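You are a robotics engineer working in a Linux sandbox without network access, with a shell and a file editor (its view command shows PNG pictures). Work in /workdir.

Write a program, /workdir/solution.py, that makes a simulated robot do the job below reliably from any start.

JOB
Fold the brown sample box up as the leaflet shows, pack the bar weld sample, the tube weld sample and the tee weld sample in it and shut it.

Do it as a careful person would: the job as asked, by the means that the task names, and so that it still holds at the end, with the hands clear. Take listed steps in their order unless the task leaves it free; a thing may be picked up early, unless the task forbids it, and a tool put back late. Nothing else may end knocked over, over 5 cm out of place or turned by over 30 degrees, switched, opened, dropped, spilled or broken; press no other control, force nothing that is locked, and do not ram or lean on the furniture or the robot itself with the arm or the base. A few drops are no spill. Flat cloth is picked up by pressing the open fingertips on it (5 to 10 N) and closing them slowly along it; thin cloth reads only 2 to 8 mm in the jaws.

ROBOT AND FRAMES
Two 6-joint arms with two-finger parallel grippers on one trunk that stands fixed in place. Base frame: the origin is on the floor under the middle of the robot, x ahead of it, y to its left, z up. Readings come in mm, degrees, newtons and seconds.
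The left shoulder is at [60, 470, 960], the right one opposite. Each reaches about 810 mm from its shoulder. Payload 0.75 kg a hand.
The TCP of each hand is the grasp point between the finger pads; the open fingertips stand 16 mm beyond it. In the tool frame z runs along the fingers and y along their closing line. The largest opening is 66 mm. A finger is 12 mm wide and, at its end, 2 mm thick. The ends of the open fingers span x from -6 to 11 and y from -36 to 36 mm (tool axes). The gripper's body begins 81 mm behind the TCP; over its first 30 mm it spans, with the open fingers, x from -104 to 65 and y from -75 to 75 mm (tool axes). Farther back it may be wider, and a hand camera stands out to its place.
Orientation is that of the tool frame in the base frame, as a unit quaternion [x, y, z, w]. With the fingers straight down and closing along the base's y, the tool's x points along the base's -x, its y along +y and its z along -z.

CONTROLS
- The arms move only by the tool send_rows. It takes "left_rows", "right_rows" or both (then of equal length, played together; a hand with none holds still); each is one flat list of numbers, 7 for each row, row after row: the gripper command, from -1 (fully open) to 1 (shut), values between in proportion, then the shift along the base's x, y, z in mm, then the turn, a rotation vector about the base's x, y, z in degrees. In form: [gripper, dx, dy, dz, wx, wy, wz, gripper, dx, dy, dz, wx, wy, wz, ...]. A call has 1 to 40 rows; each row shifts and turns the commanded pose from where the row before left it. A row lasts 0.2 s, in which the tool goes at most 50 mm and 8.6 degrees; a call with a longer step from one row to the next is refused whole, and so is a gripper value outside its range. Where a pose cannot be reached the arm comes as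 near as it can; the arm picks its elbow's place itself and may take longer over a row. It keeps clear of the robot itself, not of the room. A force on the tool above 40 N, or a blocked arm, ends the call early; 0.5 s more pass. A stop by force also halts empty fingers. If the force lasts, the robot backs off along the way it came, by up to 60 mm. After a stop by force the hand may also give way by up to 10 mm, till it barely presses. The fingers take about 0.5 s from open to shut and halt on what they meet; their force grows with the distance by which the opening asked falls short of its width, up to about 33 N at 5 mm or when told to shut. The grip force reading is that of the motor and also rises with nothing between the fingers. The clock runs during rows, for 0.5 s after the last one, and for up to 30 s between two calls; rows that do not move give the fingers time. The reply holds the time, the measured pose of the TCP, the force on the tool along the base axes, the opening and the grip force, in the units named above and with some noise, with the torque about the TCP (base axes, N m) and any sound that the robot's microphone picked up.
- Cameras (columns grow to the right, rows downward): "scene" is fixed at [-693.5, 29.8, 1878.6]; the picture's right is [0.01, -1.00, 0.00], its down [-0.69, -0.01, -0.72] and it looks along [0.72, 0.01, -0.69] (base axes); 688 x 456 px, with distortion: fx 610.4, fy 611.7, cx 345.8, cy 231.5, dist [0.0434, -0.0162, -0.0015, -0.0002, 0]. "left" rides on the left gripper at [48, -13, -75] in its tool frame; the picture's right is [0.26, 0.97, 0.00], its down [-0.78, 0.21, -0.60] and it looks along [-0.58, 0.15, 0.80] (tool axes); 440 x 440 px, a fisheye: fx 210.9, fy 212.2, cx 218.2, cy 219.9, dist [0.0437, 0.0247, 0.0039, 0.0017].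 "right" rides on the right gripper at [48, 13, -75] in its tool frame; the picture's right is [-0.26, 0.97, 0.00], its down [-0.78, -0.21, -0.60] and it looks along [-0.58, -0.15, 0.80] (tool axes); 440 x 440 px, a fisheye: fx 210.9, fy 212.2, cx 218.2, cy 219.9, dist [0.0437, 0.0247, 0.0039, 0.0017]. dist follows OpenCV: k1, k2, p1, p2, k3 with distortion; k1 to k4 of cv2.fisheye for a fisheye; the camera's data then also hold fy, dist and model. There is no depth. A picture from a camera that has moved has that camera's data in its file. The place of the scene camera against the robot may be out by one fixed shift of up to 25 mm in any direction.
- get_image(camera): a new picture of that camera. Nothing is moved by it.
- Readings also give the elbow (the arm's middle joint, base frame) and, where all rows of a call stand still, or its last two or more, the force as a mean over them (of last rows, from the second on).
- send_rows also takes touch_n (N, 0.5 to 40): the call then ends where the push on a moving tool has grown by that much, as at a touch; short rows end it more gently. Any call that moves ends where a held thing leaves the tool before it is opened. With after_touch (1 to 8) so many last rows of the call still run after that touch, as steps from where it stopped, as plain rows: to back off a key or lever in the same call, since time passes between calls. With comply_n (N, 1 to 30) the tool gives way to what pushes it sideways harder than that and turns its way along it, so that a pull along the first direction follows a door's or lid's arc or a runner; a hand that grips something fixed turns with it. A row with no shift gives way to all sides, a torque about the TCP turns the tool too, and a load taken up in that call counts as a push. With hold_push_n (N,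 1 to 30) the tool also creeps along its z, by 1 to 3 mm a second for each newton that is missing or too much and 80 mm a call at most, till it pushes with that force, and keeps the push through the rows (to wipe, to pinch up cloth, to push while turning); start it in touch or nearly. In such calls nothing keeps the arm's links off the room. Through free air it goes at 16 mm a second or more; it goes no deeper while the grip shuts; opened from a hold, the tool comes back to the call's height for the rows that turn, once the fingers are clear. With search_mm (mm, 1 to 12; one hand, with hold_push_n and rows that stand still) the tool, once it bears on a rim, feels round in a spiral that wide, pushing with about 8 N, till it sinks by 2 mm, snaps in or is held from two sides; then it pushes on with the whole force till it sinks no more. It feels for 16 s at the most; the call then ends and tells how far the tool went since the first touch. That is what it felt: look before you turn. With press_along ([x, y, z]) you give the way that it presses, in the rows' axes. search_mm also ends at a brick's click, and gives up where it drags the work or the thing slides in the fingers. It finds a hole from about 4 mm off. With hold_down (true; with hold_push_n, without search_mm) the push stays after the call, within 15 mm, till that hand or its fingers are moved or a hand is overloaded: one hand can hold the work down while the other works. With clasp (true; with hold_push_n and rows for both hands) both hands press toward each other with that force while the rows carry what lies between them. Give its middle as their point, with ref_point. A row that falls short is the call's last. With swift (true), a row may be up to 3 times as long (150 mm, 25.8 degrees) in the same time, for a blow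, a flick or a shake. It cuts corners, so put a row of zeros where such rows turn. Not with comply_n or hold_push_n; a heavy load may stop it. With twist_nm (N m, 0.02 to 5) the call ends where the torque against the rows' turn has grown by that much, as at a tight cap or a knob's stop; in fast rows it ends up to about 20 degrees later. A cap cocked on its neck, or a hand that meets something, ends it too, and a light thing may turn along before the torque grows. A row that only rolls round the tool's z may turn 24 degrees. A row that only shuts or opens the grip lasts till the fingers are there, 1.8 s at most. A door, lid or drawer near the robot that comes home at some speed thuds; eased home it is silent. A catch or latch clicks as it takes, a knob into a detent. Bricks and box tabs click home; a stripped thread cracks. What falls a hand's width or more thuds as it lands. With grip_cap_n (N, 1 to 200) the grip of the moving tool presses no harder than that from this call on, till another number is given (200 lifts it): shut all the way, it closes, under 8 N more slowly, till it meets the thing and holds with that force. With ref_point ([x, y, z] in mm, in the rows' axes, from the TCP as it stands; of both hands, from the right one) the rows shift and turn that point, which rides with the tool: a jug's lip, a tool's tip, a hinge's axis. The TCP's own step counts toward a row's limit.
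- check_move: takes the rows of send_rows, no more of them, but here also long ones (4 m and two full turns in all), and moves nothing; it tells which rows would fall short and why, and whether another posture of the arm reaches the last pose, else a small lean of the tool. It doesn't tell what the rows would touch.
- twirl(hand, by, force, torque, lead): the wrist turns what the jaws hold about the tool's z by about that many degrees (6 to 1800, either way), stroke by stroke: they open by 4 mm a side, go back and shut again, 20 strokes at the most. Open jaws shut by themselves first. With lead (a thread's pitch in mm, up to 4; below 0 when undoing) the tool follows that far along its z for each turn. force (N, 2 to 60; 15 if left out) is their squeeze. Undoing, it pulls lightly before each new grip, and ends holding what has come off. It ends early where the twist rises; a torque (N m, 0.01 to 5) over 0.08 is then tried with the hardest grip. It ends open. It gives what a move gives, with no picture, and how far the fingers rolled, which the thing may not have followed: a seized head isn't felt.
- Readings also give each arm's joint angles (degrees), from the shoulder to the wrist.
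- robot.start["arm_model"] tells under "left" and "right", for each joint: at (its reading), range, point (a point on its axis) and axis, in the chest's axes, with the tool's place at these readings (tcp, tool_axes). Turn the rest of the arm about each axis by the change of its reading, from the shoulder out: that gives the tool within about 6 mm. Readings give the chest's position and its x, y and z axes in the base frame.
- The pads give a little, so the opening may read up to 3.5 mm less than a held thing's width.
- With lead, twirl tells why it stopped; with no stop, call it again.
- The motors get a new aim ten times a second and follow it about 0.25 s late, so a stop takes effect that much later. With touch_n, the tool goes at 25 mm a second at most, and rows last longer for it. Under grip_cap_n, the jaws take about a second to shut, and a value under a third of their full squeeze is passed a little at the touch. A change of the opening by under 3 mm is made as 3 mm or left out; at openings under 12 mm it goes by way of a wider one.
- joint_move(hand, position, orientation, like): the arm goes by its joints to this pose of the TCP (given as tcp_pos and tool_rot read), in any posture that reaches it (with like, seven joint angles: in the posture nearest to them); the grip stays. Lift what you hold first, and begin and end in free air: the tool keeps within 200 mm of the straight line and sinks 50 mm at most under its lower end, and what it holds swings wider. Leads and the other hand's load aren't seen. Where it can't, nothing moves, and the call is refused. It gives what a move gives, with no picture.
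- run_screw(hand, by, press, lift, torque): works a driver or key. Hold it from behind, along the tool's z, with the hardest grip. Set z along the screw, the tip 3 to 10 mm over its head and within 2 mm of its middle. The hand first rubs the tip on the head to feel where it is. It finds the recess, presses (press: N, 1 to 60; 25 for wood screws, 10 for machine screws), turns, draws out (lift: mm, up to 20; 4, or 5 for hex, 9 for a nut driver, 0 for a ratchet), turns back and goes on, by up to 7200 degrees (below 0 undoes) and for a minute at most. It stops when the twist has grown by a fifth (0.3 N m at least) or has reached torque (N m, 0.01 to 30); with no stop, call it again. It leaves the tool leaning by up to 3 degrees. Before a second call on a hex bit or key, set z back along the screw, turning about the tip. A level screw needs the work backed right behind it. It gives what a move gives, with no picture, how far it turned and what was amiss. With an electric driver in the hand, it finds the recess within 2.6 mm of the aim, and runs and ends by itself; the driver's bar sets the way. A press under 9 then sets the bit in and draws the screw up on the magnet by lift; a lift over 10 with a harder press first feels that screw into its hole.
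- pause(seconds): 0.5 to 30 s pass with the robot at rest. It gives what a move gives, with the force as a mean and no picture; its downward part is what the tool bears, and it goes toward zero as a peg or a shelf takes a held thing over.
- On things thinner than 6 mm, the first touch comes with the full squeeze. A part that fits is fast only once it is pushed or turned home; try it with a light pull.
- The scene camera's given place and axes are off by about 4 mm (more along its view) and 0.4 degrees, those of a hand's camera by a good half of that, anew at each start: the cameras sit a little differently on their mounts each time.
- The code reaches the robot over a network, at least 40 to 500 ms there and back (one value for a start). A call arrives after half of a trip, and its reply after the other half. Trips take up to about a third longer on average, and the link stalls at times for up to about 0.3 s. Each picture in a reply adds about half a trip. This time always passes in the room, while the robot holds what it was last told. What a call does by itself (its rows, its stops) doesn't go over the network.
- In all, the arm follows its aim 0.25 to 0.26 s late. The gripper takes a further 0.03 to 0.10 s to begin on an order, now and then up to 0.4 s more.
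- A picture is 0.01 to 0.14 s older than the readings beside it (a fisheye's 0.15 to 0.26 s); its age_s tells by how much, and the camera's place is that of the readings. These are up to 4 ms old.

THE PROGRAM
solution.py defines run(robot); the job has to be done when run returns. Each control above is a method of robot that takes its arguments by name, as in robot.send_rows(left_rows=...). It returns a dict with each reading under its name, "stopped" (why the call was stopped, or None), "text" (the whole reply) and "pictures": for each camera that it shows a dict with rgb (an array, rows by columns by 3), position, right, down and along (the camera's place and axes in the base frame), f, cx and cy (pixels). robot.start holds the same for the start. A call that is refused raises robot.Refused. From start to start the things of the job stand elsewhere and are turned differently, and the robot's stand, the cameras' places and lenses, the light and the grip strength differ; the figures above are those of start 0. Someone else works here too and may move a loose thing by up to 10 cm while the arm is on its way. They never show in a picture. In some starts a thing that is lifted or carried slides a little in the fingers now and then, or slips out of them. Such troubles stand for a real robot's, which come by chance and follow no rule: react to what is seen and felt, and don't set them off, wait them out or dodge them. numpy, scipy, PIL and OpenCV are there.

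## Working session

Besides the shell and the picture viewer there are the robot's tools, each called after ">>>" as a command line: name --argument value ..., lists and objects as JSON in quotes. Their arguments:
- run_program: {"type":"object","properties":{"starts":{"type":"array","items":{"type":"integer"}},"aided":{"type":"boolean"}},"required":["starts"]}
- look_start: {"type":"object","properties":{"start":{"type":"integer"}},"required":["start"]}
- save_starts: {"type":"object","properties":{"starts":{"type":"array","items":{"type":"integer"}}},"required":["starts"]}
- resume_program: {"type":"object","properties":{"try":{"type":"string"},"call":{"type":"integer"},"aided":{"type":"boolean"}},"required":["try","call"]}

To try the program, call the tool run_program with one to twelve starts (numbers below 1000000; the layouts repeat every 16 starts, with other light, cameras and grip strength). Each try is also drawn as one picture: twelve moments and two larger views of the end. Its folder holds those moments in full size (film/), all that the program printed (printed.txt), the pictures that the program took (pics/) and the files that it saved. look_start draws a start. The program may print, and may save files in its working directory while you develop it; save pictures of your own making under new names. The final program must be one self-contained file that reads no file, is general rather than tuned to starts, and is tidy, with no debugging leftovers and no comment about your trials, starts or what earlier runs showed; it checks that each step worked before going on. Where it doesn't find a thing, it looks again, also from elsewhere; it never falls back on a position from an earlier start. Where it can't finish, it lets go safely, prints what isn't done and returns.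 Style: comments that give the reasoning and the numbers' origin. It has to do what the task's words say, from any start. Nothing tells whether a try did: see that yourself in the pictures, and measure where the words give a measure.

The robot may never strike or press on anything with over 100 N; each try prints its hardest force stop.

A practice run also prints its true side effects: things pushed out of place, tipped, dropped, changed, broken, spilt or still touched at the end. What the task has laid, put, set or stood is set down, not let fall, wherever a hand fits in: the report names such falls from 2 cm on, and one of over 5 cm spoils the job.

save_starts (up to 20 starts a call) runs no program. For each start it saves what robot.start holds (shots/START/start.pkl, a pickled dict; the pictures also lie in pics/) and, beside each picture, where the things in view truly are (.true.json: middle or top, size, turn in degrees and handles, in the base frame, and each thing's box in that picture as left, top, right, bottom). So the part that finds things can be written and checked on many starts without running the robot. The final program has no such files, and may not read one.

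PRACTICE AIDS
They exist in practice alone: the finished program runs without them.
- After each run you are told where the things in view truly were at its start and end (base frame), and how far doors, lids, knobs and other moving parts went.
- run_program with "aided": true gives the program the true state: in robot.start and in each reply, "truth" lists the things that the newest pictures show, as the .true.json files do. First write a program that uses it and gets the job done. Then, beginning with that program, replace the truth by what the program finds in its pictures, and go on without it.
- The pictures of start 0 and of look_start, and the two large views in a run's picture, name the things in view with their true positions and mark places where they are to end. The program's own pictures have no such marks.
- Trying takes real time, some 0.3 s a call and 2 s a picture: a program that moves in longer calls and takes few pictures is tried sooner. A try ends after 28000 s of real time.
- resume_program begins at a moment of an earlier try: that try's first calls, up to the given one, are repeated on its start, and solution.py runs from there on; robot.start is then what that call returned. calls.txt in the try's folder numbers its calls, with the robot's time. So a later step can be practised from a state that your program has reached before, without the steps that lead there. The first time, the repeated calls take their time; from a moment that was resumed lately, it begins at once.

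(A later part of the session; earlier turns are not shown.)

>>> run_program --starts '[64,66,67,68,69,71,72,73,74,76,77,79]' --aided true

```text
start 64: the program ran to its end; ended at 1452 s after 621 calls; force stops 1, the hardest at 40 N; side effects: none; picture: runs/070_start64/film.png
truly, at the start (base frame, mm): brown sample box middle [283.0, 299.0, 741.0], turned -118.0 degrees; bar weld sample middle [558.0, 15.0, 748.0], turned 141.0 degrees; brown sample box inside top [284.0, 298.0, 743.0], turned -118.0 degrees; tube weld sample middle [570.0, -138.0, 750.0], turned -153.0 degrees; tee weld sample middle [372.0, 21.0, 750.0], turned -37.0 degrees; brown sample box right lid wing middle [418.0, 108.0, 741.0], turned to 0.0 degrees (shut 90.0, open 0.0); brown sample box right back ear middle [322.0, 148.0, 741.0], turned to 0.0 degrees (shut 90.0, open 0.0); brown sample box back wall middle [376.0, 250.0, 741.0], turned to -0.0 degrees (shut 90.0, open 0.0); brown sample box right side middle [229.0, 197.0, 741.0], turned to 0.0 degrees (shut 90.0, open 0.0); brown sample box left back ear middle [430.0, 352.0, 741.0], turned to 0.0 degrees (shut 90.0, open 0.0); brown sample box lid middle [465.0, 202.0, 741.0], turned to 0.0 degrees (shut 90.0, open 0.0); brown sample box left side middle [337.0, 401.0, 741.0], turned to 0.0 degrees (shut 90.0, open 0.0); brown sample box front wall middle [189.0, 349.0, 741.0], turned to -0.0 degrees (shut 90.0, open 0.0); brown sample box left lid wing middle [517.0, 294.0, 741.0], turned to 0.0 degrees (shut 90.0, open 0.0); brown sample box wall top middle [165.0, 362.0, 741.0], turned to -0.0 degrees (shut 90.0, open 0.0); brown sample box right front ear middle [134.0, 248.0, 741.0], turned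 to -0.0 degrees (shut 90.0, open 0.0)
truly, at the end (base frame, mm): brown sample box middle [365.0, 62.0, 741.0], turned -21.0 degrees; brown sample box inside top [366.0, 64.0, 743.0], turned -21.0 degrees; leaflet middle [623.0, 422.0, 873.0], turned -36.0 degrees
truly, parts that move: brown sample box right lid wing turns from 90 (shut) to 0 (open) degrees: 0 at the start, 0 to 158.8 on the way, 89.2 at the end; brown sample box right back ear turns from 90 (shut) to 0 (open) degrees: 0 at the start, -30.5 to 148.2 on the way, 89.4 at the end; brown sample box back wall turns from 90 (shut) to 0 (open) degrees: -0 at the start, -1.5 to 87.4 on the way, 87.4 at the end; brown sample box right side turns from 90 (shut) to 0 (open) degrees: 0 at the start, 0 to 149.1 on the way, 89.6 at the end; brown sample box left back ear turns from 90 (shut) to 0 (open) degrees: 0 at the start, -27.6 to 147.6 on the way, 89.4 at the end; brown sample box lid turns from 90 (shut) to 0 (open) degrees: 0 at the start, -0.6 to 93.7 on the way, 93.7 at the end; brown sample box left side turns from 90 (shut) to 0 (open) degrees: 0 at the start, 0 to 147.8 on the way, 89.6 at the end; brown sample box front wall turns from 90 (shut) to 0 (open) degrees: -0 at the start, -0.6 to 90.7 on the way, 89.4 at the end
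To fold up the right side: stopped in row 5 (left hand): the force on the tool passed its limit at 40 N (the readings are from after the stop); the commanded pose is now the measured one; looking again.
The box is folded, packed and shut.

start 66: the program ran to its end; ended at 1222 s after 587 calls; force stops 0; side effects: none; picture: runs/070_start66/film.png
truly, at the start (base frame, mm): brown sample box middle [468.0, 6.0, 741.0], turned -8.0 degrees; bar weld sample middle [605.0, -251.0, 748.0], turned 0.0 degrees; brown sample box inside top [468.0, 8.0, 743.0], turned -8.0 degrees; tube weld sample middle [627.0, -157.0, 750.0], turned -109.0 degrees; tee weld sample middle [462.0, -240.0, 750.0], turned -28.0 degrees; brown sample box left back ear middle [368.0, 126.0, 741.0], turned to 0.0 degrees (shut 90.0, open 0.0); brown sample box left side middle [353.0, 22.0, 741.0], turned to 0.0 degrees (shut 90.0, open 0.0); brown sample box back wall middle [482.0, 111.0, 741.0], turned to -0.0 degrees (shut 90.0, open 0.0); brown sample box left lid wing middle [391.0, 228.0, 741.0], turned to 0.0 degrees (shut 90.0, open 0.0); brown sample box left front ear middle [339.0, -85.0, 741.0], turned to -0.0 degrees (shut 90.0, open 0.0); brown sample box lid middle [495.0, 211.0, 741.0], turned to 0.0 degrees (shut 90.0, open 0.0); brown sample box inner wall middle [447.0, -152.0, 741.0], turned to 0.0 degrees (shut 90.0, open 0.0); brown sample box wall top middle [450.0, -126.0, 741.0], turned to -0.0 degrees (shut 90.0, open 0.0); brown sample box front wall middle [454.0, -98.0, 741.0], turned to -0.0 degrees (shut 90.0, open 0.0); brown sample box right back ear middle [596.0, 95.0, 741.0], turned to 0.0 degrees (shut 90.0, open 0.0); brown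 sample box right side middle [583.0, -9.0, 741.0], turned to 0.0 degrees (shut 90.0, open 0.0)
truly, at the end (base frame, mm): brown sample box middle [372.0, 77.0, 741.0], turned -14.0 degrees; brown sample box inside top [372.0, 79.0, 743.0], turned -14.0 degrees
truly, parts that move: brown sample box left back ear turns from 90 (shut) to 0 (open) degrees: 0 at the start, -24.4 to 147.9 on the way, 89.4 at the end; brown sample box left side turns from 90 (shut) to 0 (open) degrees: 0 at the start, 0 to 146.8 on the way, 89.5 at the end; brown sample box back wall turns from 90 (shut) to 0 (open) degrees: -0 at the start, -1.8 to 87.3 on the way, 87.3 at the end; brown sample box left lid wing turns from 90 (shut) to 0 (open) degrees: 0 at the start, 0 to 162 on the way, 90.4 at the end; brown sample box left front ear turns from 90 (shut) to 0 (open) degrees: -0 at the start, -24.1 to 147.9 on the way, 89.6 at the end; brown sample box lid turns from 90 (shut) to 0 (open) degrees: 0 at the start, -0.7 to 92.6 on the way, 92.6 at the end; brown sample box inner wall turns from 90 (shut) to 0 (open) degrees: 0 at the start, 0 to 155.2 on the way, 100.1 at the end; brown sample box wall top turns from 90 (shut) to 0 (open) degrees: -0 at the start, -0.4 to 85.7 on the way, 78.9 at the end
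To pack the three weld samples: the sample is not in the jaws; looking again.
The box is folded, packed and shut.

start 67: the program ran to its end; ended at 1246 s after 581 calls; force stops 0; side effects: none; picture: runs/070_start67/film.png
truly, at the start (base frame, mm): brown sample box middle [321.0, 294.0, 741.0], turned 45.0 degrees; bar weld sample middle [582.0, 143.0, 748.0], turned 106.0 degrees; brown sample box inside top [320.0, 296.0, 743.0], turned 45.0 degrees; tube weld sample middle [545.0, 249.0, 750.0], turned 34.0 degrees; tee weld sample middle [452.0, -155.0, 750.0], turned -48.0 degrees; brown sample box back wall middle [247.0, 369.0, 741.0], turned to -0.0 degrees (shut 90.0, open 0.0); brown sample box right back ear middle [329.0, 450.0, 741.0], turned to 0.0 degrees (shut 90.0, open 0.0); brown sample box right side middle [403.0, 376.0, 741.0], turned to 0.0 degrees (shut 90.0, open 0.0); brown sample box left front ear middle [315.0, 137.0, 741.0], turned to -0.0 degrees (shut 90.0, open 0.0); brown sample box lid middle [176.0, 440.0, 741.0], turned to 0.0 degrees (shut 90.0, open 0.0); brown sample box right lid wing middle [248.0, 517.0, 741.0], turned to 0.0 degrees (shut 90.0, open 0.0); brown sample box left back ear middle [165.0, 287.0, 741.0], turned to 0.0 degrees (shut 90.0, open 0.0); brown sample box left side middle [239.0, 213.0, 741.0], turned to 0.0 degrees (shut 90.0, open 0.0); brown sample box front wall middle [396.0, 219.0, 741.0], turned to -0.0 degrees (shut 90.0, open 0.0); brown sample box right front ear middle [479.0, 300.0, 741.0], turned to -0.0 degrees (shut 90.0, open 0.0); brown sample box wall top middle [415.0, 200.0, 741.0], turned to -0.0 degrees (shut 90.0, open 0.0)
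truly, at the end (base frame, mm): brown sample box inside top [363.0, 83.0, 743.0], turned -14.0 degrees; leaflet middle [606.0, 467.0, 873.0], turned -55.0 degrees
truly, parts that move: brown sample box back wall turns from 90 (shut) to 0 (open) degrees: -0 at the start, -2 to 87.4 on the way, 87.4 at the end; brown sample box right back ear turns from 90 (shut) to 0 (open) degrees: 0 at the start, -24.7 to 147.7 on the way, 89.4 at the end; brown sample box right side turns from 90 (shut) to 0 (open) degrees: 0 at the start, 0 to 146.9 on the way, 89.6 at the end; brown sample box left front ear turns from 90 (shut) to 0 (open) degrees: -0 at the start, -17.6 to 147.1 on the way, 89.6 at the end; brown sample box lid turns from 90 (shut) to 0 (open) degrees: 0 at the start, -0.9 to 93 on the way, 93 at the end; brown sample box right lid wing turns from 90 (shut) to 0 (open) degrees: 0 at the start, 0 to 162.8 on the way, 89.3 at the end; brown sample box left back ear turns from 90 (shut) to 0 (open) degrees: 0 at the start, -17.9 to 148.1 on the way, 89.4 at the end; brown sample box left side turns from 90 (shut) to 0 (open) degrees: 0 at the start, 0 to 144.2 on the way, 89.6 at the end
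The box is folded, packed and shut.

start 68: the program ran to its end; ended at 1241 s after 518 calls; force stops 0; side effects: none; picture: runs/070_start68/film.png
truly, at the start (base frame, mm): brown sample box middle [380.0, 250.0, 741.0], turned 71.0 degrees; bar weld sample middle [409.0, -130.0, 748.0], turned 116.0 degrees; brown sample box inside top [378.0, 250.0, 743.0], turned 71.0 degrees; tube weld sample middle [552.0, -5.0, 750.0], turned -60.0 degrees; tee weld sample middle [602.0, -158.0, 750.0], turned -4.0 degrees; brown sample box right side middle [417.0, 359.0, 741.0], turned to 0.0 degrees (shut 90.0, open 0.0); brown sample box right front ear middle [519.0, 324.0, 741.0], turned to -0.0 degrees (shut 90.0, open 0.0); brown sample box front wall middle [480.0, 215.0, 741.0], turned to -0.0 degrees (shut 90.0, open 0.0); brown sample box wall top middle [506.0, 207.0, 741.0], turned to -0.0 degrees (shut 90.0, open 0.0); brown sample box inner wall middle [531.0, 198.0, 741.0], turned to 0.0 degrees (shut 90.0, open 0.0); brown sample box right back ear middle [318.0, 393.0, 741.0], turned to 0.0 degrees (shut 90.0, open 0.0); brown sample box back wall middle [280.0, 284.0, 741.0], turned to -0.0 degrees (shut 90.0, open 0.0); brown sample box left side middle [343.0, 140.0, 741.0], turned to 0.0 degrees (shut 90.0, open 0.0); brown sample box left front ear middle [444.0, 106.0, 741.0], turned to -0.0 degrees (shut 90.0, open 0.0); leaflet middle [743.0, 349.0, 873.0], turned -38.0 degrees; brown sample box left back ear middle [243.0, 174.0, 741.0], turned to 0.0 degrees (shut 90.0, open 0.0)
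truly, at the end (base frame, mm): brown sample box middle [381.0, 69.0, 741.0], turned -21.0 degrees; brown sample box inside top [382.0, 71.0, 743.0], turned -21.0 degrees
truly, parts that move: brown sample box right side turns from 90 (shut) to 0 (open) degrees: 0 at the start, 0 to 145.9 on the way, 89.6 at the end; brown sample box right front ear turns from 90 (shut) to 0 (open) degrees: -0 at the start, -22.1 to 148 on the way, 89.6 at the end; brown sample box front wall turns from 90 (shut) to 0 (open) degrees: -0 at the start, -1.5 to 90.6 on the way, 89.4 at the end; brown sample box wall top turns from 90 (shut) to 0 (open) degrees: -0 at the start, -0.9 to 89.6 on the way, 82.6 at the end; brown sample box inner wall turns from 90 (shut) to 0 (open) degrees: 0 at the start, 0 to 150.8 on the way, 96.5 at the end; brown sample box right back ear turns from 90 (shut) to 0 (open) degrees: 0 at the start, -22.4 to 147.2 on the way, 89.4 at the end; brown sample box back wall turns from 90 (shut) to 0 (open) degrees: -0 at the start, -1.8 to 87.4 on the way, 87.4 at the end; brown sample box left side turns from 90 (shut) to 0 (open) degrees: 0 at the start, 0 to 145.3 on the way, 89.6 at the end
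The box is folded, packed and shut.

start 69: the program ran to its end; ended at 1189 s after 589 calls; force stops 0; side effects: none; picture: runs/070_start69/film.png
truly, at the start (base frame, mm): brown sample box middle [324.0, 59.0, 741.0], turned -24.0 degrees; bar weld sample middle [313.0, -291.0, 748.0], turned -168.0 degrees; brown sample box inside top [325.0, 60.0, 743.0], turned -24.0 degrees; tube weld sample middle [298.0, -203.0, 750.0], turned 168.0 degrees; tee weld sample middle [554.0, -235.0, 750.0], turned 178.0 degrees; brown sample box back wall middle [367.0, 155.0, 741.0], turned to -0.0 degrees (shut 90.0, open 0.0); brown sample box right side middle [430.0, 12.0, 741.0], turned to 0.0 degrees (shut 90.0, open 0.0); brown sample box front wall middle [281.0, -38.0, 741.0], turned to -0.0 degrees (shut 90.0, open 0.0); brown sample box right back ear middle [472.0, 108.0, 741.0], turned to 0.0 degrees (shut 90.0, open 0.0); brown sample box left side middle [218.0, 106.0, 741.0], turned to 0.0 degrees (shut 90.0, open 0.0); brown sample box wall top middle [270.0, -63.0, 741.0], turned to -0.0 degrees (shut 90.0, open 0.0); brown sample box right front ear middle [386.0, -87.0, 741.0], turned to -0.0 degrees (shut 90.0, open 0.0); brown sample box left back ear middle [261.0, 202.0, 741.0], turned to 0.0 degrees (shut 90.0, open 0.0); brown sample box inner wall middle [259.0, -88.0, 741.0], turned to 0.0 degrees (shut 90.0, open 0.0); brown sample box left front ear middle [175.0, 7.0, 741.0], turned to -0.0 degrees (shut 90.0, open 0.0); brown sample box lid middle [408.0, 247.0, 741.0], turned to 0.0 degrees (shut 90.0, open 0.0)
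truly, at the end (base frame, mm): brown sample box middle [360.0, 81.0, 741.0], turned -11.0 degrees; brown sample box inside top [361.0, 83.0, 743.0], turned -11.0 degrees
truly, parts that move: brown sample box back wall turns from 90 (shut) to 0 (open) degrees: -0 at the start, -1.2 to 87.4 on the way, 87.4 at the end; brown sample box right side turns from 90 (shut) to 0 (open) degrees: 0 at the start, 0 to 144.2 on the way, 89.6 at the end; brown sample box front wall turns from 90 (shut) to 0 (open) degrees: -0 at the start, -2.2 to 90.6 on the way, 89.4 at the end; brown sample box right back ear turns from 90 (shut) to 0 (open) degrees: 0 at the start, -17.8 to 148.5 on the way, 89.4 at the end; brown sample box left side turns from 90 (shut) to 0 (open) degrees: 0 at the start, 0 to 146.7 on the way, 89.6 at the end; brown sample box wall top turns from 90 (shut) to 0 (open) degrees: -0 at the start, -0.4 to 91.4 on the way, 84.5 at the end; brown sample box right front ear turns from 90 (shut) to 0 (open) degrees: -0 at the start, -17.5 to 140.6 on the way, 89.6 at the end; brown sample box left back ear turns from 90 (shut) to 0 (open) degrees: 0 at the start, -24.2 to 148.6 on the way, 89.4 at the end
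The box is folded, packed and shut.

start 71: the program ran to its end; ended at 1303 s after 568 calls; force stops 0; side effects: none; picture: runs/070_start71/film.png
truly, at the start (base frame, mm): brown sample box middle [474.0, 31.0, 741.0], turned 12.0 degrees; bar weld sample middle [509.0, -228.0, 748.0], turned 30.0 degrees; brown sample box inside top [474.0, 33.0, 743.0], turned 12.0 degrees; tube weld sample middle [392.0, -260.0, 750.0], turned 177.0 degrees; tee weld sample middle [554.0, -343.0, 750.0], turned -90.0 degrees; brown sample box inner wall middle [507.0, -126.0, 741.0], turned to 0.0 degrees (shut 90.0, open 0.0); brown sample box left back ear middle [339.0, 110.0, 741.0], turned to 0.0 degrees (shut 90.0, open 0.0); brown sample box left side middle [361.0, 7.0, 741.0], turned to 0.0 degrees (shut 90.0, open 0.0); brown sample box left front ear middle [383.0, -98.0, 741.0], turned to -0.0 degrees (shut 90.0, open 0.0); brown sample box wall top middle [502.0, -99.0, 741.0], turned to -0.0 degrees (shut 90.0, open 0.0); brown sample box front wall middle [496.0, -73.0, 741.0], turned to -0.0 degrees (shut 90.0, open 0.0); brown sample box left lid wing middle [328.0, 214.0, 741.0], turned to 0.0 degrees (shut 90.0, open 0.0); brown sample box back wall middle [452.0, 134.0, 741.0], turned to -0.0 degrees (shut 90.0, open 0.0); brown sample box lid middle [431.0, 233.0, 741.0], turned to 0.0 degrees (shut 90.0, open 0.0); brown sample box right front ear middle [609.0, -50.0, 741.0], turned to -0.0 degrees (shut 90.0, open 0.0); brown sample box right back ear middle [565.0, 158.0, 741.0], turned to 0.0 degrees (shut 90.0, open 0.0)
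truly, at the end (base frame, mm): 
truly, parts that move: brown sample box inner wall turns from 90 (shut) to 0 (open) degrees: 0 at the start, 0 to 153.5 on the way, 97.1 at the end; brown sample box left back ear turns from 90 (shut) to 0 (open) degrees: 0 at the start, -20.7 to 147.3 on the way, 89.4 at the end; brown sample box left side turns from 90 (shut) to 0 (open) degrees: 0 at the start, 0 to 145.4 on the way, 89.6 at the end; brown sample box left front ear turns from 90 (shut) to 0 (open) degrees: -0 at the start, -20.4 to 147.9 on the way, 89.6 at the end; brown sample box wall top turns from 90 (shut) to 0 (open) degrees: -0 at the start, -0.6 to 89.4 on the way, 82 at the end; brown sample box front wall turns from 90 (shut) to 0 (open) degrees: -0 at the start, -2.8 to 90.6 on the way, 89.5 at the end; brown sample box left lid wing turns from 90 (shut) to 0 (open) degrees: 0 at the start, 0 to 161.4 on the way, 90.7 at the end; brown sample box back wall turns from 90 (shut) to 0 (open) degrees: -0 at the start, -1.4 to 87.4 on the way, 87.4 at the end
The box is folded, packed and shut.

start 72: the program ran to its end; ended at 1382 s after 651 calls; force stops 0; side effects: none; picture: runs/070_start72/film.png
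truly, at the start (base frame, mm): brown sample box middle [462.0, 74.0, 741.0], turned -11.0 degrees; bar weld sample middle [601.0, -328.0, 748.0], turned 69.0 degrees; brown sample box inside top [463.0, 75.0, 743.0], turned -11.0 degrees; tube weld sample middle [398.0, -207.0, 750.0], turned 180.0 degrees; tee weld sample middle [522.0, -233.0, 750.0], turned -79.0 degrees; brown sample box left front ear middle [328.0, -9.0, 741.0], turned to -0.0 degrees (shut 90.0, open 0.0); brown sample box left side middle [349.0, 97.0, 741.0], turned to 0.0 degrees (shut 90.0, open 0.0); brown sample box front wall middle [441.0, -30.0, 741.0], turned to -0.0 degrees (shut 90.0, open 0.0); brown sample box wall top middle [436.0, -57.0, 741.0], turned to -0.0 degrees (shut 90.0, open 0.0); brown sample box inner wall middle [431.0, -83.0, 741.0], turned to 0.0 degrees (shut 90.0, open 0.0); brown sample box left back ear middle [370.0, 200.0, 741.0], turned to 0.0 degrees (shut 90.0, open 0.0); brown sample box back wall middle [483.0, 177.0, 741.0], turned to -0.0 degrees (shut 90.0, open 0.0); brown sample box right front ear middle [554.0, -55.0, 741.0], turned to -0.0 degrees (shut 90.0, open 0.0); brown sample box right side middle [576.0, 51.0, 741.0], turned to 0.0 degrees (shut 90.0, open 0.0); brown sample box left lid wing middle [401.0, 300.0, 741.0], turned to 0.0 degrees (shut 90.0, open 0.0); brown sample box right back ear middle [597.0, 154.0, 741.0], turned to 0.0 degrees (shut 90.0, open 0.0)
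truly, at the end (base frame, mm): brown sample box inside top [409.0, 74.0, 743.0], turned -27.0 degrees
truly, parts that move: brown sample box left front ear turns from 90 (shut) to 0 (open) degrees: -0 at the start, -22.5 to 146.9 on the way, 89.6 at the end; brown sample box left side turns from 90 (shut) to 0 (open) degrees: 0 at the start, 0 to 146.3 on the way, 89.6 at the end; brown sample box front wall turns from 90 (shut) to 0 (open) degrees: -0 at the start, -0.4 to 90.6 on the way, 89.5 at the end; brown sample box wall top turns from 90 (shut) to 0 (open) degrees: -0 at the start, -0.9 to 90 on the way, 82 at the end; brown sample box inner wall turns from 90 (shut) to 0 (open) degrees: 0 at the start, 0 to 154.2 on the way, 97.1 at the end; brown sample box left back ear turns from 90 (shut) to 0 (open) degrees: 0 at the start, -22.9 to 147.1 on the way, 89.4 at the end; brown sample box back wall turns from 90 (shut) to 0 (open) degrees: -0 at the start, -1.3 to 87.4 on the way, 87.4 at the end; brown sample box right front ear turns from 90 (shut) to 0 (open) degrees: -0 at the start, -14 to 146.5 on the way, 89.6 at the end
To fold up the right side: the sample is not in the jaws; looking again.
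The box is folded, packed and shut.

start 73: the program ran to its end; ended at 1081 s after 548 calls; force stops 0; side effects: none; picture: runs/070_start73/film.png
truly, at the start (base frame, mm): brown sample box middle [430.0, 41.0, 741.0], turned 2.0 degrees; bar weld sample middle [401.0, -226.0, 748.0], turned -79.0 degrees; brown sample box inside top [430.0, 43.0, 743.0], turned 2.0 degrees; tube weld sample middle [325.0, -355.0, 750.0], turned 122.0 degrees; tee weld sample middle [524.0, -386.0, 750.0], turned 137.0 degrees; brown sample box left side middle [314.0, 37.0, 741.0], turned to 0.0 degrees (shut 90.0, open 0.0); brown sample box left front ear middle [318.0, -70.0, 741.0], turned to -0.0 degrees (shut 90.0, open 0.0); brown sample box left back ear middle [311.0, 142.0, 741.0], turned to 0.0 degrees (shut 90.0, open 0.0); brown sample box front wall middle [434.0, -64.0, 741.0], turned to -0.0 degrees (shut 90.0, open 0.0); brown sample box wall top middle [435.0, -92.0, 741.0], turned to -0.0 degrees (shut 90.0, open 0.0); brown sample box back wall middle [426.0, 147.0, 741.0], turned to -0.0 degrees (shut 90.0, open 0.0); brown sample box inner wall middle [436.0, -119.0, 741.0], turned to 0.0 degrees (shut 90.0, open 0.0); brown sample box left lid wing middle [317.0, 247.0, 741.0], turned to 0.0 degrees (shut 90.0, open 0.0); brown sample box right side middle [545.0, 46.0, 741.0], turned to 0.0 degrees (shut 90.0, open 0.0); brown sample box lid middle [422.0, 248.0, 741.0], turned to 0.0 degrees (shut 90.0, open 0.0); brown sample box right front ear middle [549.0, -62.0, 741.0], turned to -0.0 degrees (shut 90.0, open 0.0)
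truly, at the end (base frame, mm): brown sample box middle [355.0, 109.0, 741.0], turned -4.0 degrees
truly, parts that move: brown sample box left side turns from 90 (shut) to 0 (open) degrees: 0 at the start, 0 to 147.1 on the way, 89.5 at the end; brown sample box left front ear turns from 90 (shut) to 0 (open) degrees: -0 at the start, -24.8 to 148 on the way, 89.6 at the end; brown sample box left back ear turns from 90 (shut) to 0 (open) degrees: 0 at the start, -25.2 to 148.2 on the way, 89.4 at the end; brown sample box front wall turns from 90 (shut) to 0 (open) degrees: -0 at the start, -1 to 90.7 on the way, 89.4 at the end; brown sample box wall top turns from 90 (shut) to 0 (open) degrees: -0 at the start, -0.5 to 87.6 on the way, 82.4 at the end; brown sample box back wall turns from 90 (shut) to 0 (open) degrees: -0 at the start, -2.5 to 87.3 on the way, 87.3 at the end; brown sample box inner wall turns from 90 (shut) to 0 (open) degrees: 0 at the start, 0 to 141 on the way, 96.6 at the end; brown sample box left lid wing turns from 90 (shut) to 0 (open) degrees: 0 at the start, 0 to 160.6 on the way, 88.2 at the end
To pack the three weld samples: the sample is not where it was seen; looking again.
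To pack the three weld samples: the sample is not where it was seen; looking again.
The box is folded, packed and shut.

start 74: the program ran to its end; ended at 1314 s after 600 calls; force stops 2, the hardest at 48 N; side effects: none; picture: runs/070_start74/film.png
truly, at the start (base frame, mm): brown sample box middle [433.0, 253.0, 741.0], turned 26.0 degrees; bar weld sample middle [548.0, 21.0, 748.0], turned -129.0 degrees; brown sample box inside top [432.0, 254.0, 743.0], turned 26.0 degrees; tube weld sample middle [452.0, -31.0, 750.0], turned -51.0 degrees; tee weld sample middle [618.0, 71.0, 750.0], turned 143.0 degrees; brown sample box left front ear middle [377.0, 105.0, 741.0], turned to -0.0 degrees (shut 90.0, open 0.0); brown sample box back wall middle [386.0, 348.0, 741.0], turned to -0.0 degrees (shut 90.0, open 0.0); brown sample box right back ear middle [490.0, 398.0, 742.0], turned to 0.0 degrees (shut 90.0, open 0.0); brown sample box lid middle [342.0, 438.0, 741.0], turned to 0.0 degrees (shut 90.0, open 0.0); brown sample box right lid wing middle [435.0, 487.0, 741.0], turned to 0.0 degrees (shut 90.0, open 0.0); brown sample box right side middle [537.0, 304.0, 741.0], turned to -0.0 degrees (shut 90.0, open 0.0); brown sample box left back ear middle [283.0, 296.0, 741.0], turned to 0.0 degrees (shut 90.0, open 0.0); brown sample box inner wall middle [504.0, 109.0, 741.0], turned to -0.0 degrees (shut 90.0, open 0.0); brown sample box left lid wing middle [246.0, 394.0, 741.0], turned to 0.0 degrees (shut 90.0, open 0.0); leaflet middle [696.0, 388.0, 873.0], turned -37.0 degrees; brown sample box wall top middle [492.0, 133.0, 741.0], turned to -0.0 degrees (shut 90.0, open 0.0)
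truly, at the end (base frame, mm): brown sample box middle [390.0, 183.0, 741.0], turned 12.0 degrees; bar weld sample middle [346.0, 171.0, 751.0], turned -78.0 degrees; brown sample box inside top [390.0, 185.0, 743.0], turned 12.0 degrees; tube weld sample middle [389.0, 186.0, 753.0], turned -78.0 degrees; tee weld sample middle [433.0, 196.0, 753.0], turned -79.0 degrees; brown sample box lid flap middle [366.0, 295.0, 938.0], turned to 66.6 degrees (shut 90.0, open 0.0); brown sample box lid middle [364.0, 304.0, 852.0], turned to 37.1 degrees (shut 90.0, open 0.0); brown sample box left lid wing middle [283.0, 268.0, 858.0], turned to 88.9 degrees (shut 90.0, open 0.0); brown sample box right lid wing middle [454.0, 304.0, 858.0], turned to 88.8 degrees (shut 90.0, open 0.0); brown sample box back wall middle [370.0, 279.0, 759.0], turned to 46.5 degrees (shut 90.0, open 0.0); brown sample box left back ear middle [310.0, 248.0, 766.0], turned to 86.5 degrees (shut 90.0, open 0.0); brown sample box right back ear middle [437.0, 275.0, 766.0], turned to 86.5 degrees (shut 90.0, open 0.0)
truly, parts that move: brown sample box left front ear turns from 90 (shut) to 0 (open) degrees: -0 at the start, -16.4 to 147.9 on the way, 89.6 at the end; brown sample box back wall turns from 90 (shut) to 0 (open) degrees: -0 at the start, -1.9 to 82.4 on the way, 46.5 at the end; brown sample box right back ear turns from 90 (shut) to 0 (open) degrees: 0 at the start, -19.5 to 148 on the way, 86.5 at the end; brown sample box lid turns from 90 (shut) to 0 (open) degrees: 0 at the start, -0.7 to 72.4 on the way, 37.1 at the end; brown sample box right lid wing turns from 90 (shut) to 0 (open) degrees: 0 at the start, 0 to 158.8 on the way, 88.8 at the end; brown sample box right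 side turns from 90 (shut) to 0 (open) degrees: -0 at the start, -0 to 145 on the way, 89.8 at the end; brown sample box left back ear turns from 90 (shut) to 0 (open) degrees: 0 at the start, -16.7 to 147.3 on the way, 86.5 at the end; brown sample box inner wall turns from 90 (shut) to 0 (open) degrees: -0 at the start, -0 to 150.3 on the way, 99 at the end
To fold up the left side: stopped in row 6 (left hand): the force on the tool passed its limit at 40 N (the readings are from after the stop); the commanded pose is now the measured one; looking again.
To shut the lid: stopped in row 15 (left hand): the force on the tool passed its limit at 48 N (the readings are from after the stop); the commanded pose is now the measured one; looking again.
Stopped: the box is not to be recognised. Not done: shut the lid.

start 76: the program ran to its end; ended at 1259 s after 552 calls; force stops 0; side effects: none; picture: runs/070_start76/film.png
truly, at the start (base frame, mm): brown sample box middle [466.0, 16.0, 741.0], turned 3.0 degrees; bar weld sample middle [317.0, -193.0, 748.0], turned -50.0 degrees; brown sample box inside top [466.0, 18.0, 743.0], turned 3.0 degrees; tube weld sample middle [539.0, -382.0, 750.0], turned 159.0 degrees; tee weld sample middle [305.0, -298.0, 750.0], turned 79.0 degrees; brown sample box left side middle [350.0, 10.0, 741.0], turned to 0.0 degrees (shut 90.0, open 0.0); brown sample box left back ear middle [345.0, 115.0, 741.0], turned to 0.0 degrees (shut 90.0, open 0.0); brown sample box back wall middle [460.0, 122.0, 741.0], turned to -0.0 degrees (shut 90.0, open 0.0); brown sample box left front ear middle [356.0, -97.0, 741.0], turned to -0.0 degrees (shut 90.0, open 0.0); brown sample box left lid wing middle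 [349.0, 220.0, 741.0], turned to 0.0 degrees (shut 90.0, open 0.0); brown sample box front wall middle [471.0, -89.0, 741.0], turned to -0.0 degrees (shut 90.0, open 0.0); brown sample box lid middle [455.0, 222.0, 741.0], turned to 0.0 degrees (shut 90.0, open 0.0); brown sample box wall top middle [473.0, -117.0, 741.0], turned to -0.0 degrees (shut 90.0, open 0.0); brown sample box right side middle [581.0, 22.0, 741.0], turned to 0.0 degrees (shut 90.0, open 0.0); brown sample box inner wall middle [474.0, -143.0, 741.0], turned to 0.0 degrees (shut 90.0, open 0.0); brown sample box right back ear middle [575.0, 128.0, 741.0], turned to 0.0 degrees (shut 90.0, open 0.0)
truly, at the end (base frame, mm): brown sample box middle [433.0, 98.0, 741.0], turned 19.0 degrees; bar weld sample middle [317.0, -193.0, 748.0], turned -50.0 degrees; brown sample box inside top [433.0, 99.0, 743.0], turned 19.0 degrees; tube weld sample middle [539.0, -382.0, 750.0], turned 159.0 degrees; tee weld sample middle [305.0, -298.0, 750.0], turned 79.0 degrees; brown sample box lid flap middle [355.0, 328.0, 875.0], turned to 65.9 degrees (shut 90.0, open 0.0); brown sample box right lid wing middle [459.0, 293.0, 829.0], turned to 89.1 degrees (shut 90.0, open 0.0); brown sample box lid middle [374.0, 272.0, 812.0], turned to -0.7 degrees (shut 90.0, open 0.0); brown sample box left lid wing middle [294.0, 236.0, 829.0], turned to 89.6 degrees (shut 90.0, open 0.0)
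truly, parts that move: brown sample box left side turns from 90 (shut) to 0 (open) degrees: 0 at the start, 0 to 147.4 on the way, 89.7 at the end; brown sample box left back ear turns from 90 (shut) to 0 (open) degrees: 0 at the start, -26.4 to 147.9 on the way, 85.2 at the end; brown sample box back wall turns from 90 (shut) to 0 (open) degrees: -0 at the start, -2.1 to 84.7 on the way, 35.1 at the end; brown sample box left front ear turns from 90 (shut) to 0 (open) degrees: -0 at the start, -26.1 to 147 on the way, 89.6 at the end; brown sample box left lid wing turns from 90 (shut) to 0 (open) degrees: 0 at the start, 0 to 153.6 on the way, 89.6 at the end; brown sample box front wall turns from 90 (shut) to 0 (open) degrees: -0 at the start, -2.4 to 90.6 on the way, 89.4 at the end; brown sample box lid turns from 90 (shut) to 0 (open) degrees: 0 at the start, -0.7 to 0.4 on the way, -0.7 at the end; brown sample box wall top turns from 90 (shut) to 0 (open) degrees: -0 at the start, -0.5 to 94.9 on the way, 88.6 at the end
Stopped: it did not work in 14 tries. Not done: pack the three weld samples; shut the lid.

start 77: the program ran to its end; ended at 1206 s after 559 calls; force stops 0; side effects: none; picture: runs/070_start77/film.png
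truly, at the start (base frame, mm): brown sample box middle [397.0, -6.0, 741.0], turned -5.0 degrees; bar weld sample middle [304.0, -328.0, 748.0], turned 88.0 degrees; brown sample box inside top [397.0, -5.0, 743.0], turned -5.0 degrees; tube weld sample middle [341.0, -233.0, 750.0], turned 131.0 degrees; tee weld sample middle [527.0, -316.0, 750.0], turned -174.0 degrees; brown sample box left side middle [282.0, 4.0, 741.0], turned to 0.0 degrees (shut 90.0, open 0.0); brown sample box left back ear middle [291.0, 108.0, 741.0], turned to 0.0 degrees (shut 90.0, open 0.0); brown sample box left front ear middle [273.0, -104.0, 741.0], turned to -0.0 degrees (shut 90.0, open 0.0); brown sample box inner wall middle [384.0, -166.0, 741.0], turned to 0.0 degrees (shut 90.0, open 0.0); brown sample box back wall middle [406.0, 99.0, 741.0], turned to -0.0 degrees (shut 90.0, open 0.0); brown sample box front wall middle [388.0, -112.0, 741.0], turned to -0.0 degrees (shut 90.0, open 0.0); brown sample box wall top middle [386.0, -139.0, 741.0], turned to -0.0 degrees (shut 90.0, open 0.0); brown sample box right front ear middle [503.0, -123.0, 741.0], turned to -0.0 degrees (shut 90.0, open 0.0); brown sample box left lid wing middle [310.0, 211.0, 741.0], turned to 0.0 degrees (shut 90.0, open 0.0); brown sample box right side middle [512.0, -16.0, 741.0], turned to 0.0 degrees (shut 90.0, open 0.0); brown sample box lid middle [414.0, 199.0, 741.0], turned to 0.0 degrees (shut 90.0, open 0.0)
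truly, at the end (base frame, mm): brown sample box middle [377.0, 68.0, 741.0], turned -24.0 degrees; brown sample box inside top [378.0, 70.0, 743.0], turned -24.0 degrees
truly, parts that move: brown sample box left side turns from 90 (shut) to 0 (open) degrees: 0 at the start, 0 to 146.7 on the way, 89.5 at the end; brown sample box left back ear turns from 90 (shut) to 0 (open) degrees: 0 at the start, -24.2 to 148.3 on the way, 89.4 at the end; brown sample box left front ear turns from 90 (shut) to 0 (open) degrees: -0 at the start, -23.9 to 147.8 on the way, 89.6 at the end; brown sample box inner wall turns from 90 (shut) to 0 (open) degrees: 0 at the start, 0 to 136.6 on the way, 95.3 at the end; brown sample box back wall turns from 90 (shut) to 0 (open) degrees: -0 at the start, -2 to 87.4 on the way, 87.4 at the end; brown sample box front wall turns from 90 (shut) to 0 (open) degrees: -0 at the start, -2.3 to 90.7 on the way, 89.4 at the end; brown sample box wall top turns from 90 (shut) to 0 (open) degrees: -0 at the start, -0.4 to 89.3 on the way, 83.8 at the end; brown sample box right front ear turns from 90 (shut) to 0 (open) degrees: -0 at the start, -19.2 to 146.1 on the way, 89.6 at the end
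The box is folded, packed and shut.

start 79: the program ran to its end; ended at 1253 s after 608 calls; force stops 0; side effects: none; picture: runs/070_start79/film.png
truly, at the start (base frame, mm): brown sample box middle [436.0, 19.0, 741.0], turned 22.0 degrees; bar weld sample middle [365.0, -335.0, 748.0], turned -7.0 degrees; brown sample box inside top [436.0, 21.0, 743.0], turned 22.0 degrees; tube weld sample middle [495.0, -231.0, 750.0], turned -89.0 degrees; tee weld sample middle [558.0, -277.0, 750.0], turned -66.0 degrees; brown sample box left side middle [329.0, -24.0, 741.0], turned to 0.0 degrees (shut 90.0, open 0.0); brown sample box left back ear middle [290.0, 74.0, 741.0], turned to 0.0 degrees (shut 90.0, open 0.0); brown sample box back wall middle [397.0, 117.0, 741.0], turned to -0.0 degrees (shut 90.0, open 0.0); brown sample box left front ear middle [369.0, -123.0, 741.0], turned to -0.0 degrees (shut 90.0, open 0.0); brown sample box left lid wing middle [261.0, 174.0, 741.0], turned to 0.0 degrees (shut 90.0, open 0.0); brown sample box lid middle [360.0, 211.0, 741.0], turned to 0.0 degrees (shut 90.0, open 0.0); brown sample box front wall middle [476.0, -79.0, 741.0], turned to -0.0 degrees (shut 90.0, open 0.0); brown sample box wall top middle [486.0, -104.0, 741.0], turned to -0.0 degrees (shut 90.0, open 0.0); brown sample box inner wall middle [496.0, -129.0, 741.0], turned to 0.0 degrees (shut 90.0, open 0.0); brown sample box right side middle [544.0, 62.0, 741.0], turned to 0.0 degrees (shut 90.0, open 0.0); brown sample box right back ear middle [505.0, 160.0, 741.0], turned to 0.0 degrees (shut 90.0, open 0.0)
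truly, at the end (base frame, mm): brown sample box middle [353.0, 97.0, 741.0], turned -16.0 degrees; brown sample box inside top [354.0, 99.0, 743.0], turned -16.0 degrees
truly, parts that move: brown sample box left side turns from 90 (shut) to 0 (open) degrees: 0 at the start, 0 to 146 on the way, 89.6 at the end; brown sample box left back ear turns from 90 (shut) to 0 (open) degrees: 0 at the start, -22.4 to 147.8 on the way, 89.4 at the end; brown sample box back wall turns from 90 (shut) to 0 (open) degrees: -0 at the start, -1.9 to 87.5 on the way, 87.5 at the end; brown sample box left front ear turns from 90 (shut) to 0 (open) degrees: -0 at the start, -22.1 to 147.6 on the way, 89.6 at the end; brown sample box left lid wing turns from 90 (shut) to 0 (open) degrees: 0 at the start, 0 to 161.9 on the way, 90.4 at the end; brown sample box lid turns from 90 (shut) to 0 (open) degrees: 0 at the start, -0.8 to 94.6 on the way, 94.6 at the end; brown sample box front wall turns from 90 (shut) to 0 (open) degrees: -0 at the start, -2.2 to 90.6 on the way, 89.5 at the end; brown sample box wall top turns from 90 (shut) to 0 (open) degrees: -0 at the start, -0.5 to 88 on the way, 81.8 at the end
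To pack the three weld samples: the sample is not in the jaws; looking again.
To pack the three weld samples: the sample is not in the jaws; looking again.
To pack the three weld samples: the sample is not where it was seen; looking again.
To pack the three weld samples: the sample is not where it was seen; looking again.
The box is folded, packed and shut.
```

```bash
cd /workdir; ./s 070_start74; ./s 070_start76; ./s 070_start79 | cut -c1-1500;  ./s 070_start64 | cut -c1-500
```

```text
== 070_start74
survey 39 @433,253,26 e-1,1,0 rs=-0(-0) h740.3 [39]rs >8 [54]rs >29 [69]rs m >29 >84 [92]ls m >0 !112 stopped in row 6 (left hand):  at 40 N  >20 [117]ls >84 [132]lbe m >-3 >85 [164]rbe m >-5 >86 [195]lfe m m >-2 >85 [246]rfe m >-5 >84 [277]iw >23 [293]iw m >23 >87 [317]fw >21(+5) [333]Latch m >iw=88 wt=2 fw=21 click, click >iw=91 wt=88 ls=89(-14) fw=89 [377]lw m >0 >25 [402]lw >90 [417]rw >17 [432]rw >90 [445]flap m >0 >25 [469]flap >65 [483]BendBack >bw=35 [496]Pack > [516]Pack > [538]Pack > [560]Shut !580 stopped in row 15 (left hand):  at 48 N ????????????????? !599 Stopped: the box is not to be recognised.  end 600 1314s cpu91 lfe=90 bw=46 rbe=86 lid=37 rw=89 rs=90 lbe=86 iw=99 lw=89 wt=80 ls=90 flap=67 fw=90 rfe=90
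== 070_start76
survey 39 @466,16,3 e-4,4,0 rs=0(-0) h737.2 [39]rs m >0 >19 [64]rs m >19 >85 [90]ls m >0 >24 [115]ls m >24 >86 [141]lbe m >-10 >86 [169]rbe >86 [189]lfe >85 [208]rfe m >-6 >84 [237]iw >wt=11(-11) 7(+10) [253]iw >wt=11(-11) 29(+11) [268]iw >wt=14(-15) 73(+15) [283]fw >22 wt=15(-15) iw=77(+14) [299]Latch m >fw=22 wt=15(-15) iw=77(+14) click, click >fw=89 wt=93(-8) iw=86(+8) [345]lw m >0 >26 [371]lw >90 [384]rw >14 [398]rw >33 [413]rw m >33 >89 [442]flap >25 [455]flap >66 [469]BendBack >bw=35 [482]Pack > [486]Pack > [492]Pack > [497]Pack > [502]Pack > [507]Pack > [512]Pack > [517]Pack > [522]Pack > [527]Pack > [532]Pack > [537]Pack > [542]Pack > [546]Pack > !551 Stopped: it did not work in 14 tries.  end 552 1258s cpu48 ls=90 lbe=85 bw=35 lfe=90 lw=90 fw=89 lid=-1 wt=89 rs=90 iw=90 rbe=85 flap=66 rw=89 rfe=90
== 070_start79
survey 40 @436,19,22 e5,-3,-1 ls=0(-0) h741.8 [40]ls m >0 >21 [65]ls m >21 >85 [90]rs m >0 >24 [115]rs >85 [130]lbe >85 [148]rbe >86 [167]lfe m >-8 >85 [196]rfe m >-7 >85 [226]iw >19 [240]iw >83 [255]fw >19 [270]Latch m >fw=19 wt=5(-5) iw=87 click, click >fw=89 wt=88 iw=92 [312]lw >25 [327]lw m >25 >90 [352]lw >90 [370]rw >16(+5) [385]rw m >16 >91 [407]flap >25 [422]flap >65 [436]BendBack m >bw=-0 >bw=35 [460]Pack !473 the sample is not in the jaws. > [477]Pack !490 the sample is not in the jaws. > [494]Pack !500 the sample is not where it was seen. > [504]Pack > [525]Pack m > !542 the sample is not where it was seen. > [544]Pack > [564]Pack > [585]Shut >bw=88 lid=95(-13) flap=85(-12) >bw=88 lid=95(-8) flap=85(-19) !607 The box is folded, packed and shut. end 608 1253s cpu56 ls=90 lbe=89 bw=88 lfe=90 lw=90 lid=95 fw=90 wt=82 iw=97 rs=90 rbe=89 rw=91 flap=85 rfe=90
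== 070_start64
survey 39 @283,299,-118 e-3,-3,1 rs=0(+0) h742.4 [39]rs m >0 >16 [66]rs m >16 !86 stopped in row 5 (left hand):  at 40 N  >40 [91]rs >88 [104]ls >24 [119]ls m m >24 >86 [163]lbe m m >-11 >86 [212]rbe >86 [231]lfe >86 [249]rfe m >-9 >86 [279]iw >21 [295]iw m >21 >85 [319]fw >25 [334]Latch m >fw=25 wt=3 iw=90 click, click >fw=89 wt=90 iw=89(+5) [383]lw m >0 >26 [410]lw >90 [425]rw >15 [440]rw >39 [455]rw m >39 >89 [484]flap >26 [498]flap >66 [510]BendBack m >bw=-0 >bw=35 [532]Pack > [555]Pack > [5
```

```bash
cd /workdir; awk '/Shut#1/{f=1} f' runs/070_start74/trace.txt | grep -v "travel\|view_of\|trim" | cut -c1-185 | head -30; echo; awk '/Pack#1/{f=1} f' runs/070_start76/trace.txt | cut -c1-185 | head -24
```

```text
# [560] 1163s Shut#1
#  hands [('l', '35,82,0', 1), ('r', '-50,-82,0', 1)] 17
562 come:1313 r e-1,2,-3 F-8,-8,6 g0.0 
565 swing_and_tuck:2024 r e-2,-1,1 F-6,-4,20 g0.0 
567 come:1313 l e3,-2,-3 F1,0,4 g66.1 tee=434,194,753,-79
570 swing_and_tuck:2027 l e1,5,18 F-5,6,24 g66.4 lid=51 flap=60
571 swing_and_tuck:2031 l e1,-3,19 F-3,-0,16 g61.6 lid=62 flap=73 bar=346,169,751,-78 tub=390,184,753,-78
572 swing_and_tuck:2032 l e1,-7,19 F-3,-1,15 g60.8 lid=72 flap=76 @=390,182,12 bar=346,170,751,-78 tub=390,185,753,-78 tee=434,195,753,-79
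573 swing_and_tuck:2035 l e1,4,19 F3,-6,18 g66.1 lid=58 flap=61 tub=389,185,753,-78 tee=433,195,753,-79
574 swing_and_tuck:2031 l e1,-3,19 F-4,-1,17 g61.0 lid=62 flap=75 tee=433,196,753,-79
575 swing_and_tuck:2032 l e1,-6,20 F-3,-2,17 g59.9 lid=71 rs=90 ls=90 flap=79 @=390,183,12 bar=345,171,751,-78
576 swing_and_tuck:2035 l e1,4,19 F2,-5,18 g66.1 lid=58 flap=63
577 swing_and_tuck:2031 l e1,-4,18 F-5,-1,17 g61.3 lid=62 flap=76 tub=389,186,753,-78
578 swing_and_tuck:2032 l e1,-3,20 F-5,1,16 g58.8 lid=70 flap=88 tee=433,197,753,-79
579 swing_and_tuck:2035 l e1,2,22 F2,-5,21 g66.1 lid=48 flap=71
580 swing_and_tuck:2036 l e1,19,45 F-10,13,5 g64.7 stopped in row 15 (left hand): the force on the tool passed its limit at 48 N (t lid=54 flap=76
# ! 580 To shut the lid: stopped in row 15 (left hand): the force on the tool passed its limit at 48 N (the readings are from after the stop); the commanded pose is now the measured one
581 withdraw:2252 l e3,-2,7 F6,-8,-4 g66.1 flap=67 bar=346,171,751,-78
582 withdraw:2253 l e4,-1,5 F-1,1,-4 g66.1 bw=46 lbe=86
583 withdraw:2252 r e0,3,9 F-1,0,-0 g16.8 
584 withdraw:2253 r e6,2,13 F9,7,-6 g17.9 lid=37 tee=433,196,753,-79
585 regain_command:257 
#   unexplained 587 (55,)
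#   unexplained 587 (150,)
588 regain_command:257 
#   unexplained 591 (55,)
#   unexplained 591 (150,)
#   unexplained 591 (30,)
#   unexplained 593 (55,)
#   unexplained 593 (150,)

# [482] 1076s Pack#1
#  hands [('l', '0,0,0', 1)] 45
483 travel:2229 l e-2,-1,1 F1,17,-1 g65.9 
484 inspect:1407 pic80 
485 travel:2229 l e-1,1,-1 F7,-10,4 g65.9 
486 view_of:2289 pic81 
#   look 486 @433,98,19 e-5,4,0 
# [486] 1085s Pack#2
#  hands [('l', '0,0,0', 1)] 45
487 travel:2229 l e-2,-1,1 F7,-1,5 g65.9 
488 regain_command:257 
489 travel:2229 r e-1,-1,0 F-10,-3,-1 g65.9 
490 inspect:1407 pic82 
491 travel:2229 r e-1,-1,-4 F-6,-9,-1 g65.9 
492 view_of:2289 pic83 
#   look 492 @433,98,19 e-4,4,0 
# [492] 1097s Pack#3
#  hands [('l', '0,0,0', 1)] 46
493 travel:2229 r e0,0,-2 F6,-2,4 g65.9 
494 travel:2229 l e-2,2,-2 F1,16,-1 g65.9 
495 inspect:1407 pic84 
496 travel:2229 l e-0,-2,-1 F4,-8,1 g65.9 
497 view_of:2289 pic85 
#   look 497 @433,98,19 e-4,5,0 
```

```bash
cd /workdir; for r in runs/070_start*; do echo -n "$(basename $r|cut -c10-) "; awk '/Shut#1/{f=1} f' $r/trace.txt | grep "hands\|swing_and" | sed -e 's/swing_and_tuck:[0-9]*//; s/ \(bar\|tee\|tub\|@\)=[^ ]*//g; s/#  hands //; s/, (.r.*\]//' | cut -c1-70 | sed -n '1p;3,4p' | tr '\n' '|'; echo; done; python3 pw.py 070_start74 $(grep -o "pic[0-9]*" runs/070_start74/trace.txt | tail -8 | head -3 | cut -c4-)
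```

```text
64 [('l', '-35,82,0', 1) 18|608  l e1,-3,1 F2,-2,5 g65.5 lid=62|609  l e-0,-1,0 F-7,4,3 g38.5 lid=71 flap=117|
66 [('l', '-35,82,0', 1) 16|574  l e1,0,2 F2,-0,5 g65.5 lbe=90 lid=61 flap=65|575  l e0,-0,2 F-6,5,2 g38.6 lid=70 flap=120|
67 [('l', '-35,82,0', 1) 22|568  l e2,-1,1 F0,-0,5 g65.9 lid=61|569  l e1,-2,1 F-7,5,3 g39.0 lid=71 flap=116|
68 [('l', '-35,82,0', 1) 18|505  l e2,1,1 F2,-1,5 g65.8 lid=62|506  l e1,1,1 F-8,3,2 g38.1 lid=71 flap=120|
69 [('l', '-35,82,0', 1) 17|576  l e-1,-2,2 F2,-2,4 g65.5 lid=62|577  l e-3,-2,2 F-9,7,2 g38.5 lid=72 flap=116|
71 [('l', '-35,82,0', 1) 36|555  l e0,-0,1 F2,-0,5 g65.9 lid=62|556  l e-1,1,0 F-7,6,2 g38.5 lid=71 flap=119|
72 [('l', '-35,82,0', 1) 22|638  l e1,1,10 F3,-3,15 g66.3 lid=57 flap=62|639  l e1,-0,3 F-11,3,2 g38.9 lid=71 flap=116|
73 [('l', '-35,82,0', 1) 29|535  l e1,0,2 F1,-2,5 g66.0 lid=61|536  l e0,-0,1 F-5,6,3 g38.8 lid=71 flap=120|
74 [('l', '35,82,0', 1) 17|570  l e1,5,18 F-5,6,24 g66.4 lid=51 flap=60|571  l e1,-3,19 F-3,-0,16 g61.6 lid=62 flap=73|
76 
77 [('l', '-35,82,0', 1) 21|546  l e0,-0,1 F3,-1,4 g65.9 lid=61|547  l e-0,-0,1 F-10,4,3 g38.7 lid=71 flap=117|
79 [('l', '-35,82,0', 1) 38|595  l e-2,-2,0 F2,1,4 g65.6 lbe=90 lid=63|596  l e-1,4,-1 F-7,6,2 g38.1 lid=73 flap=95|
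```

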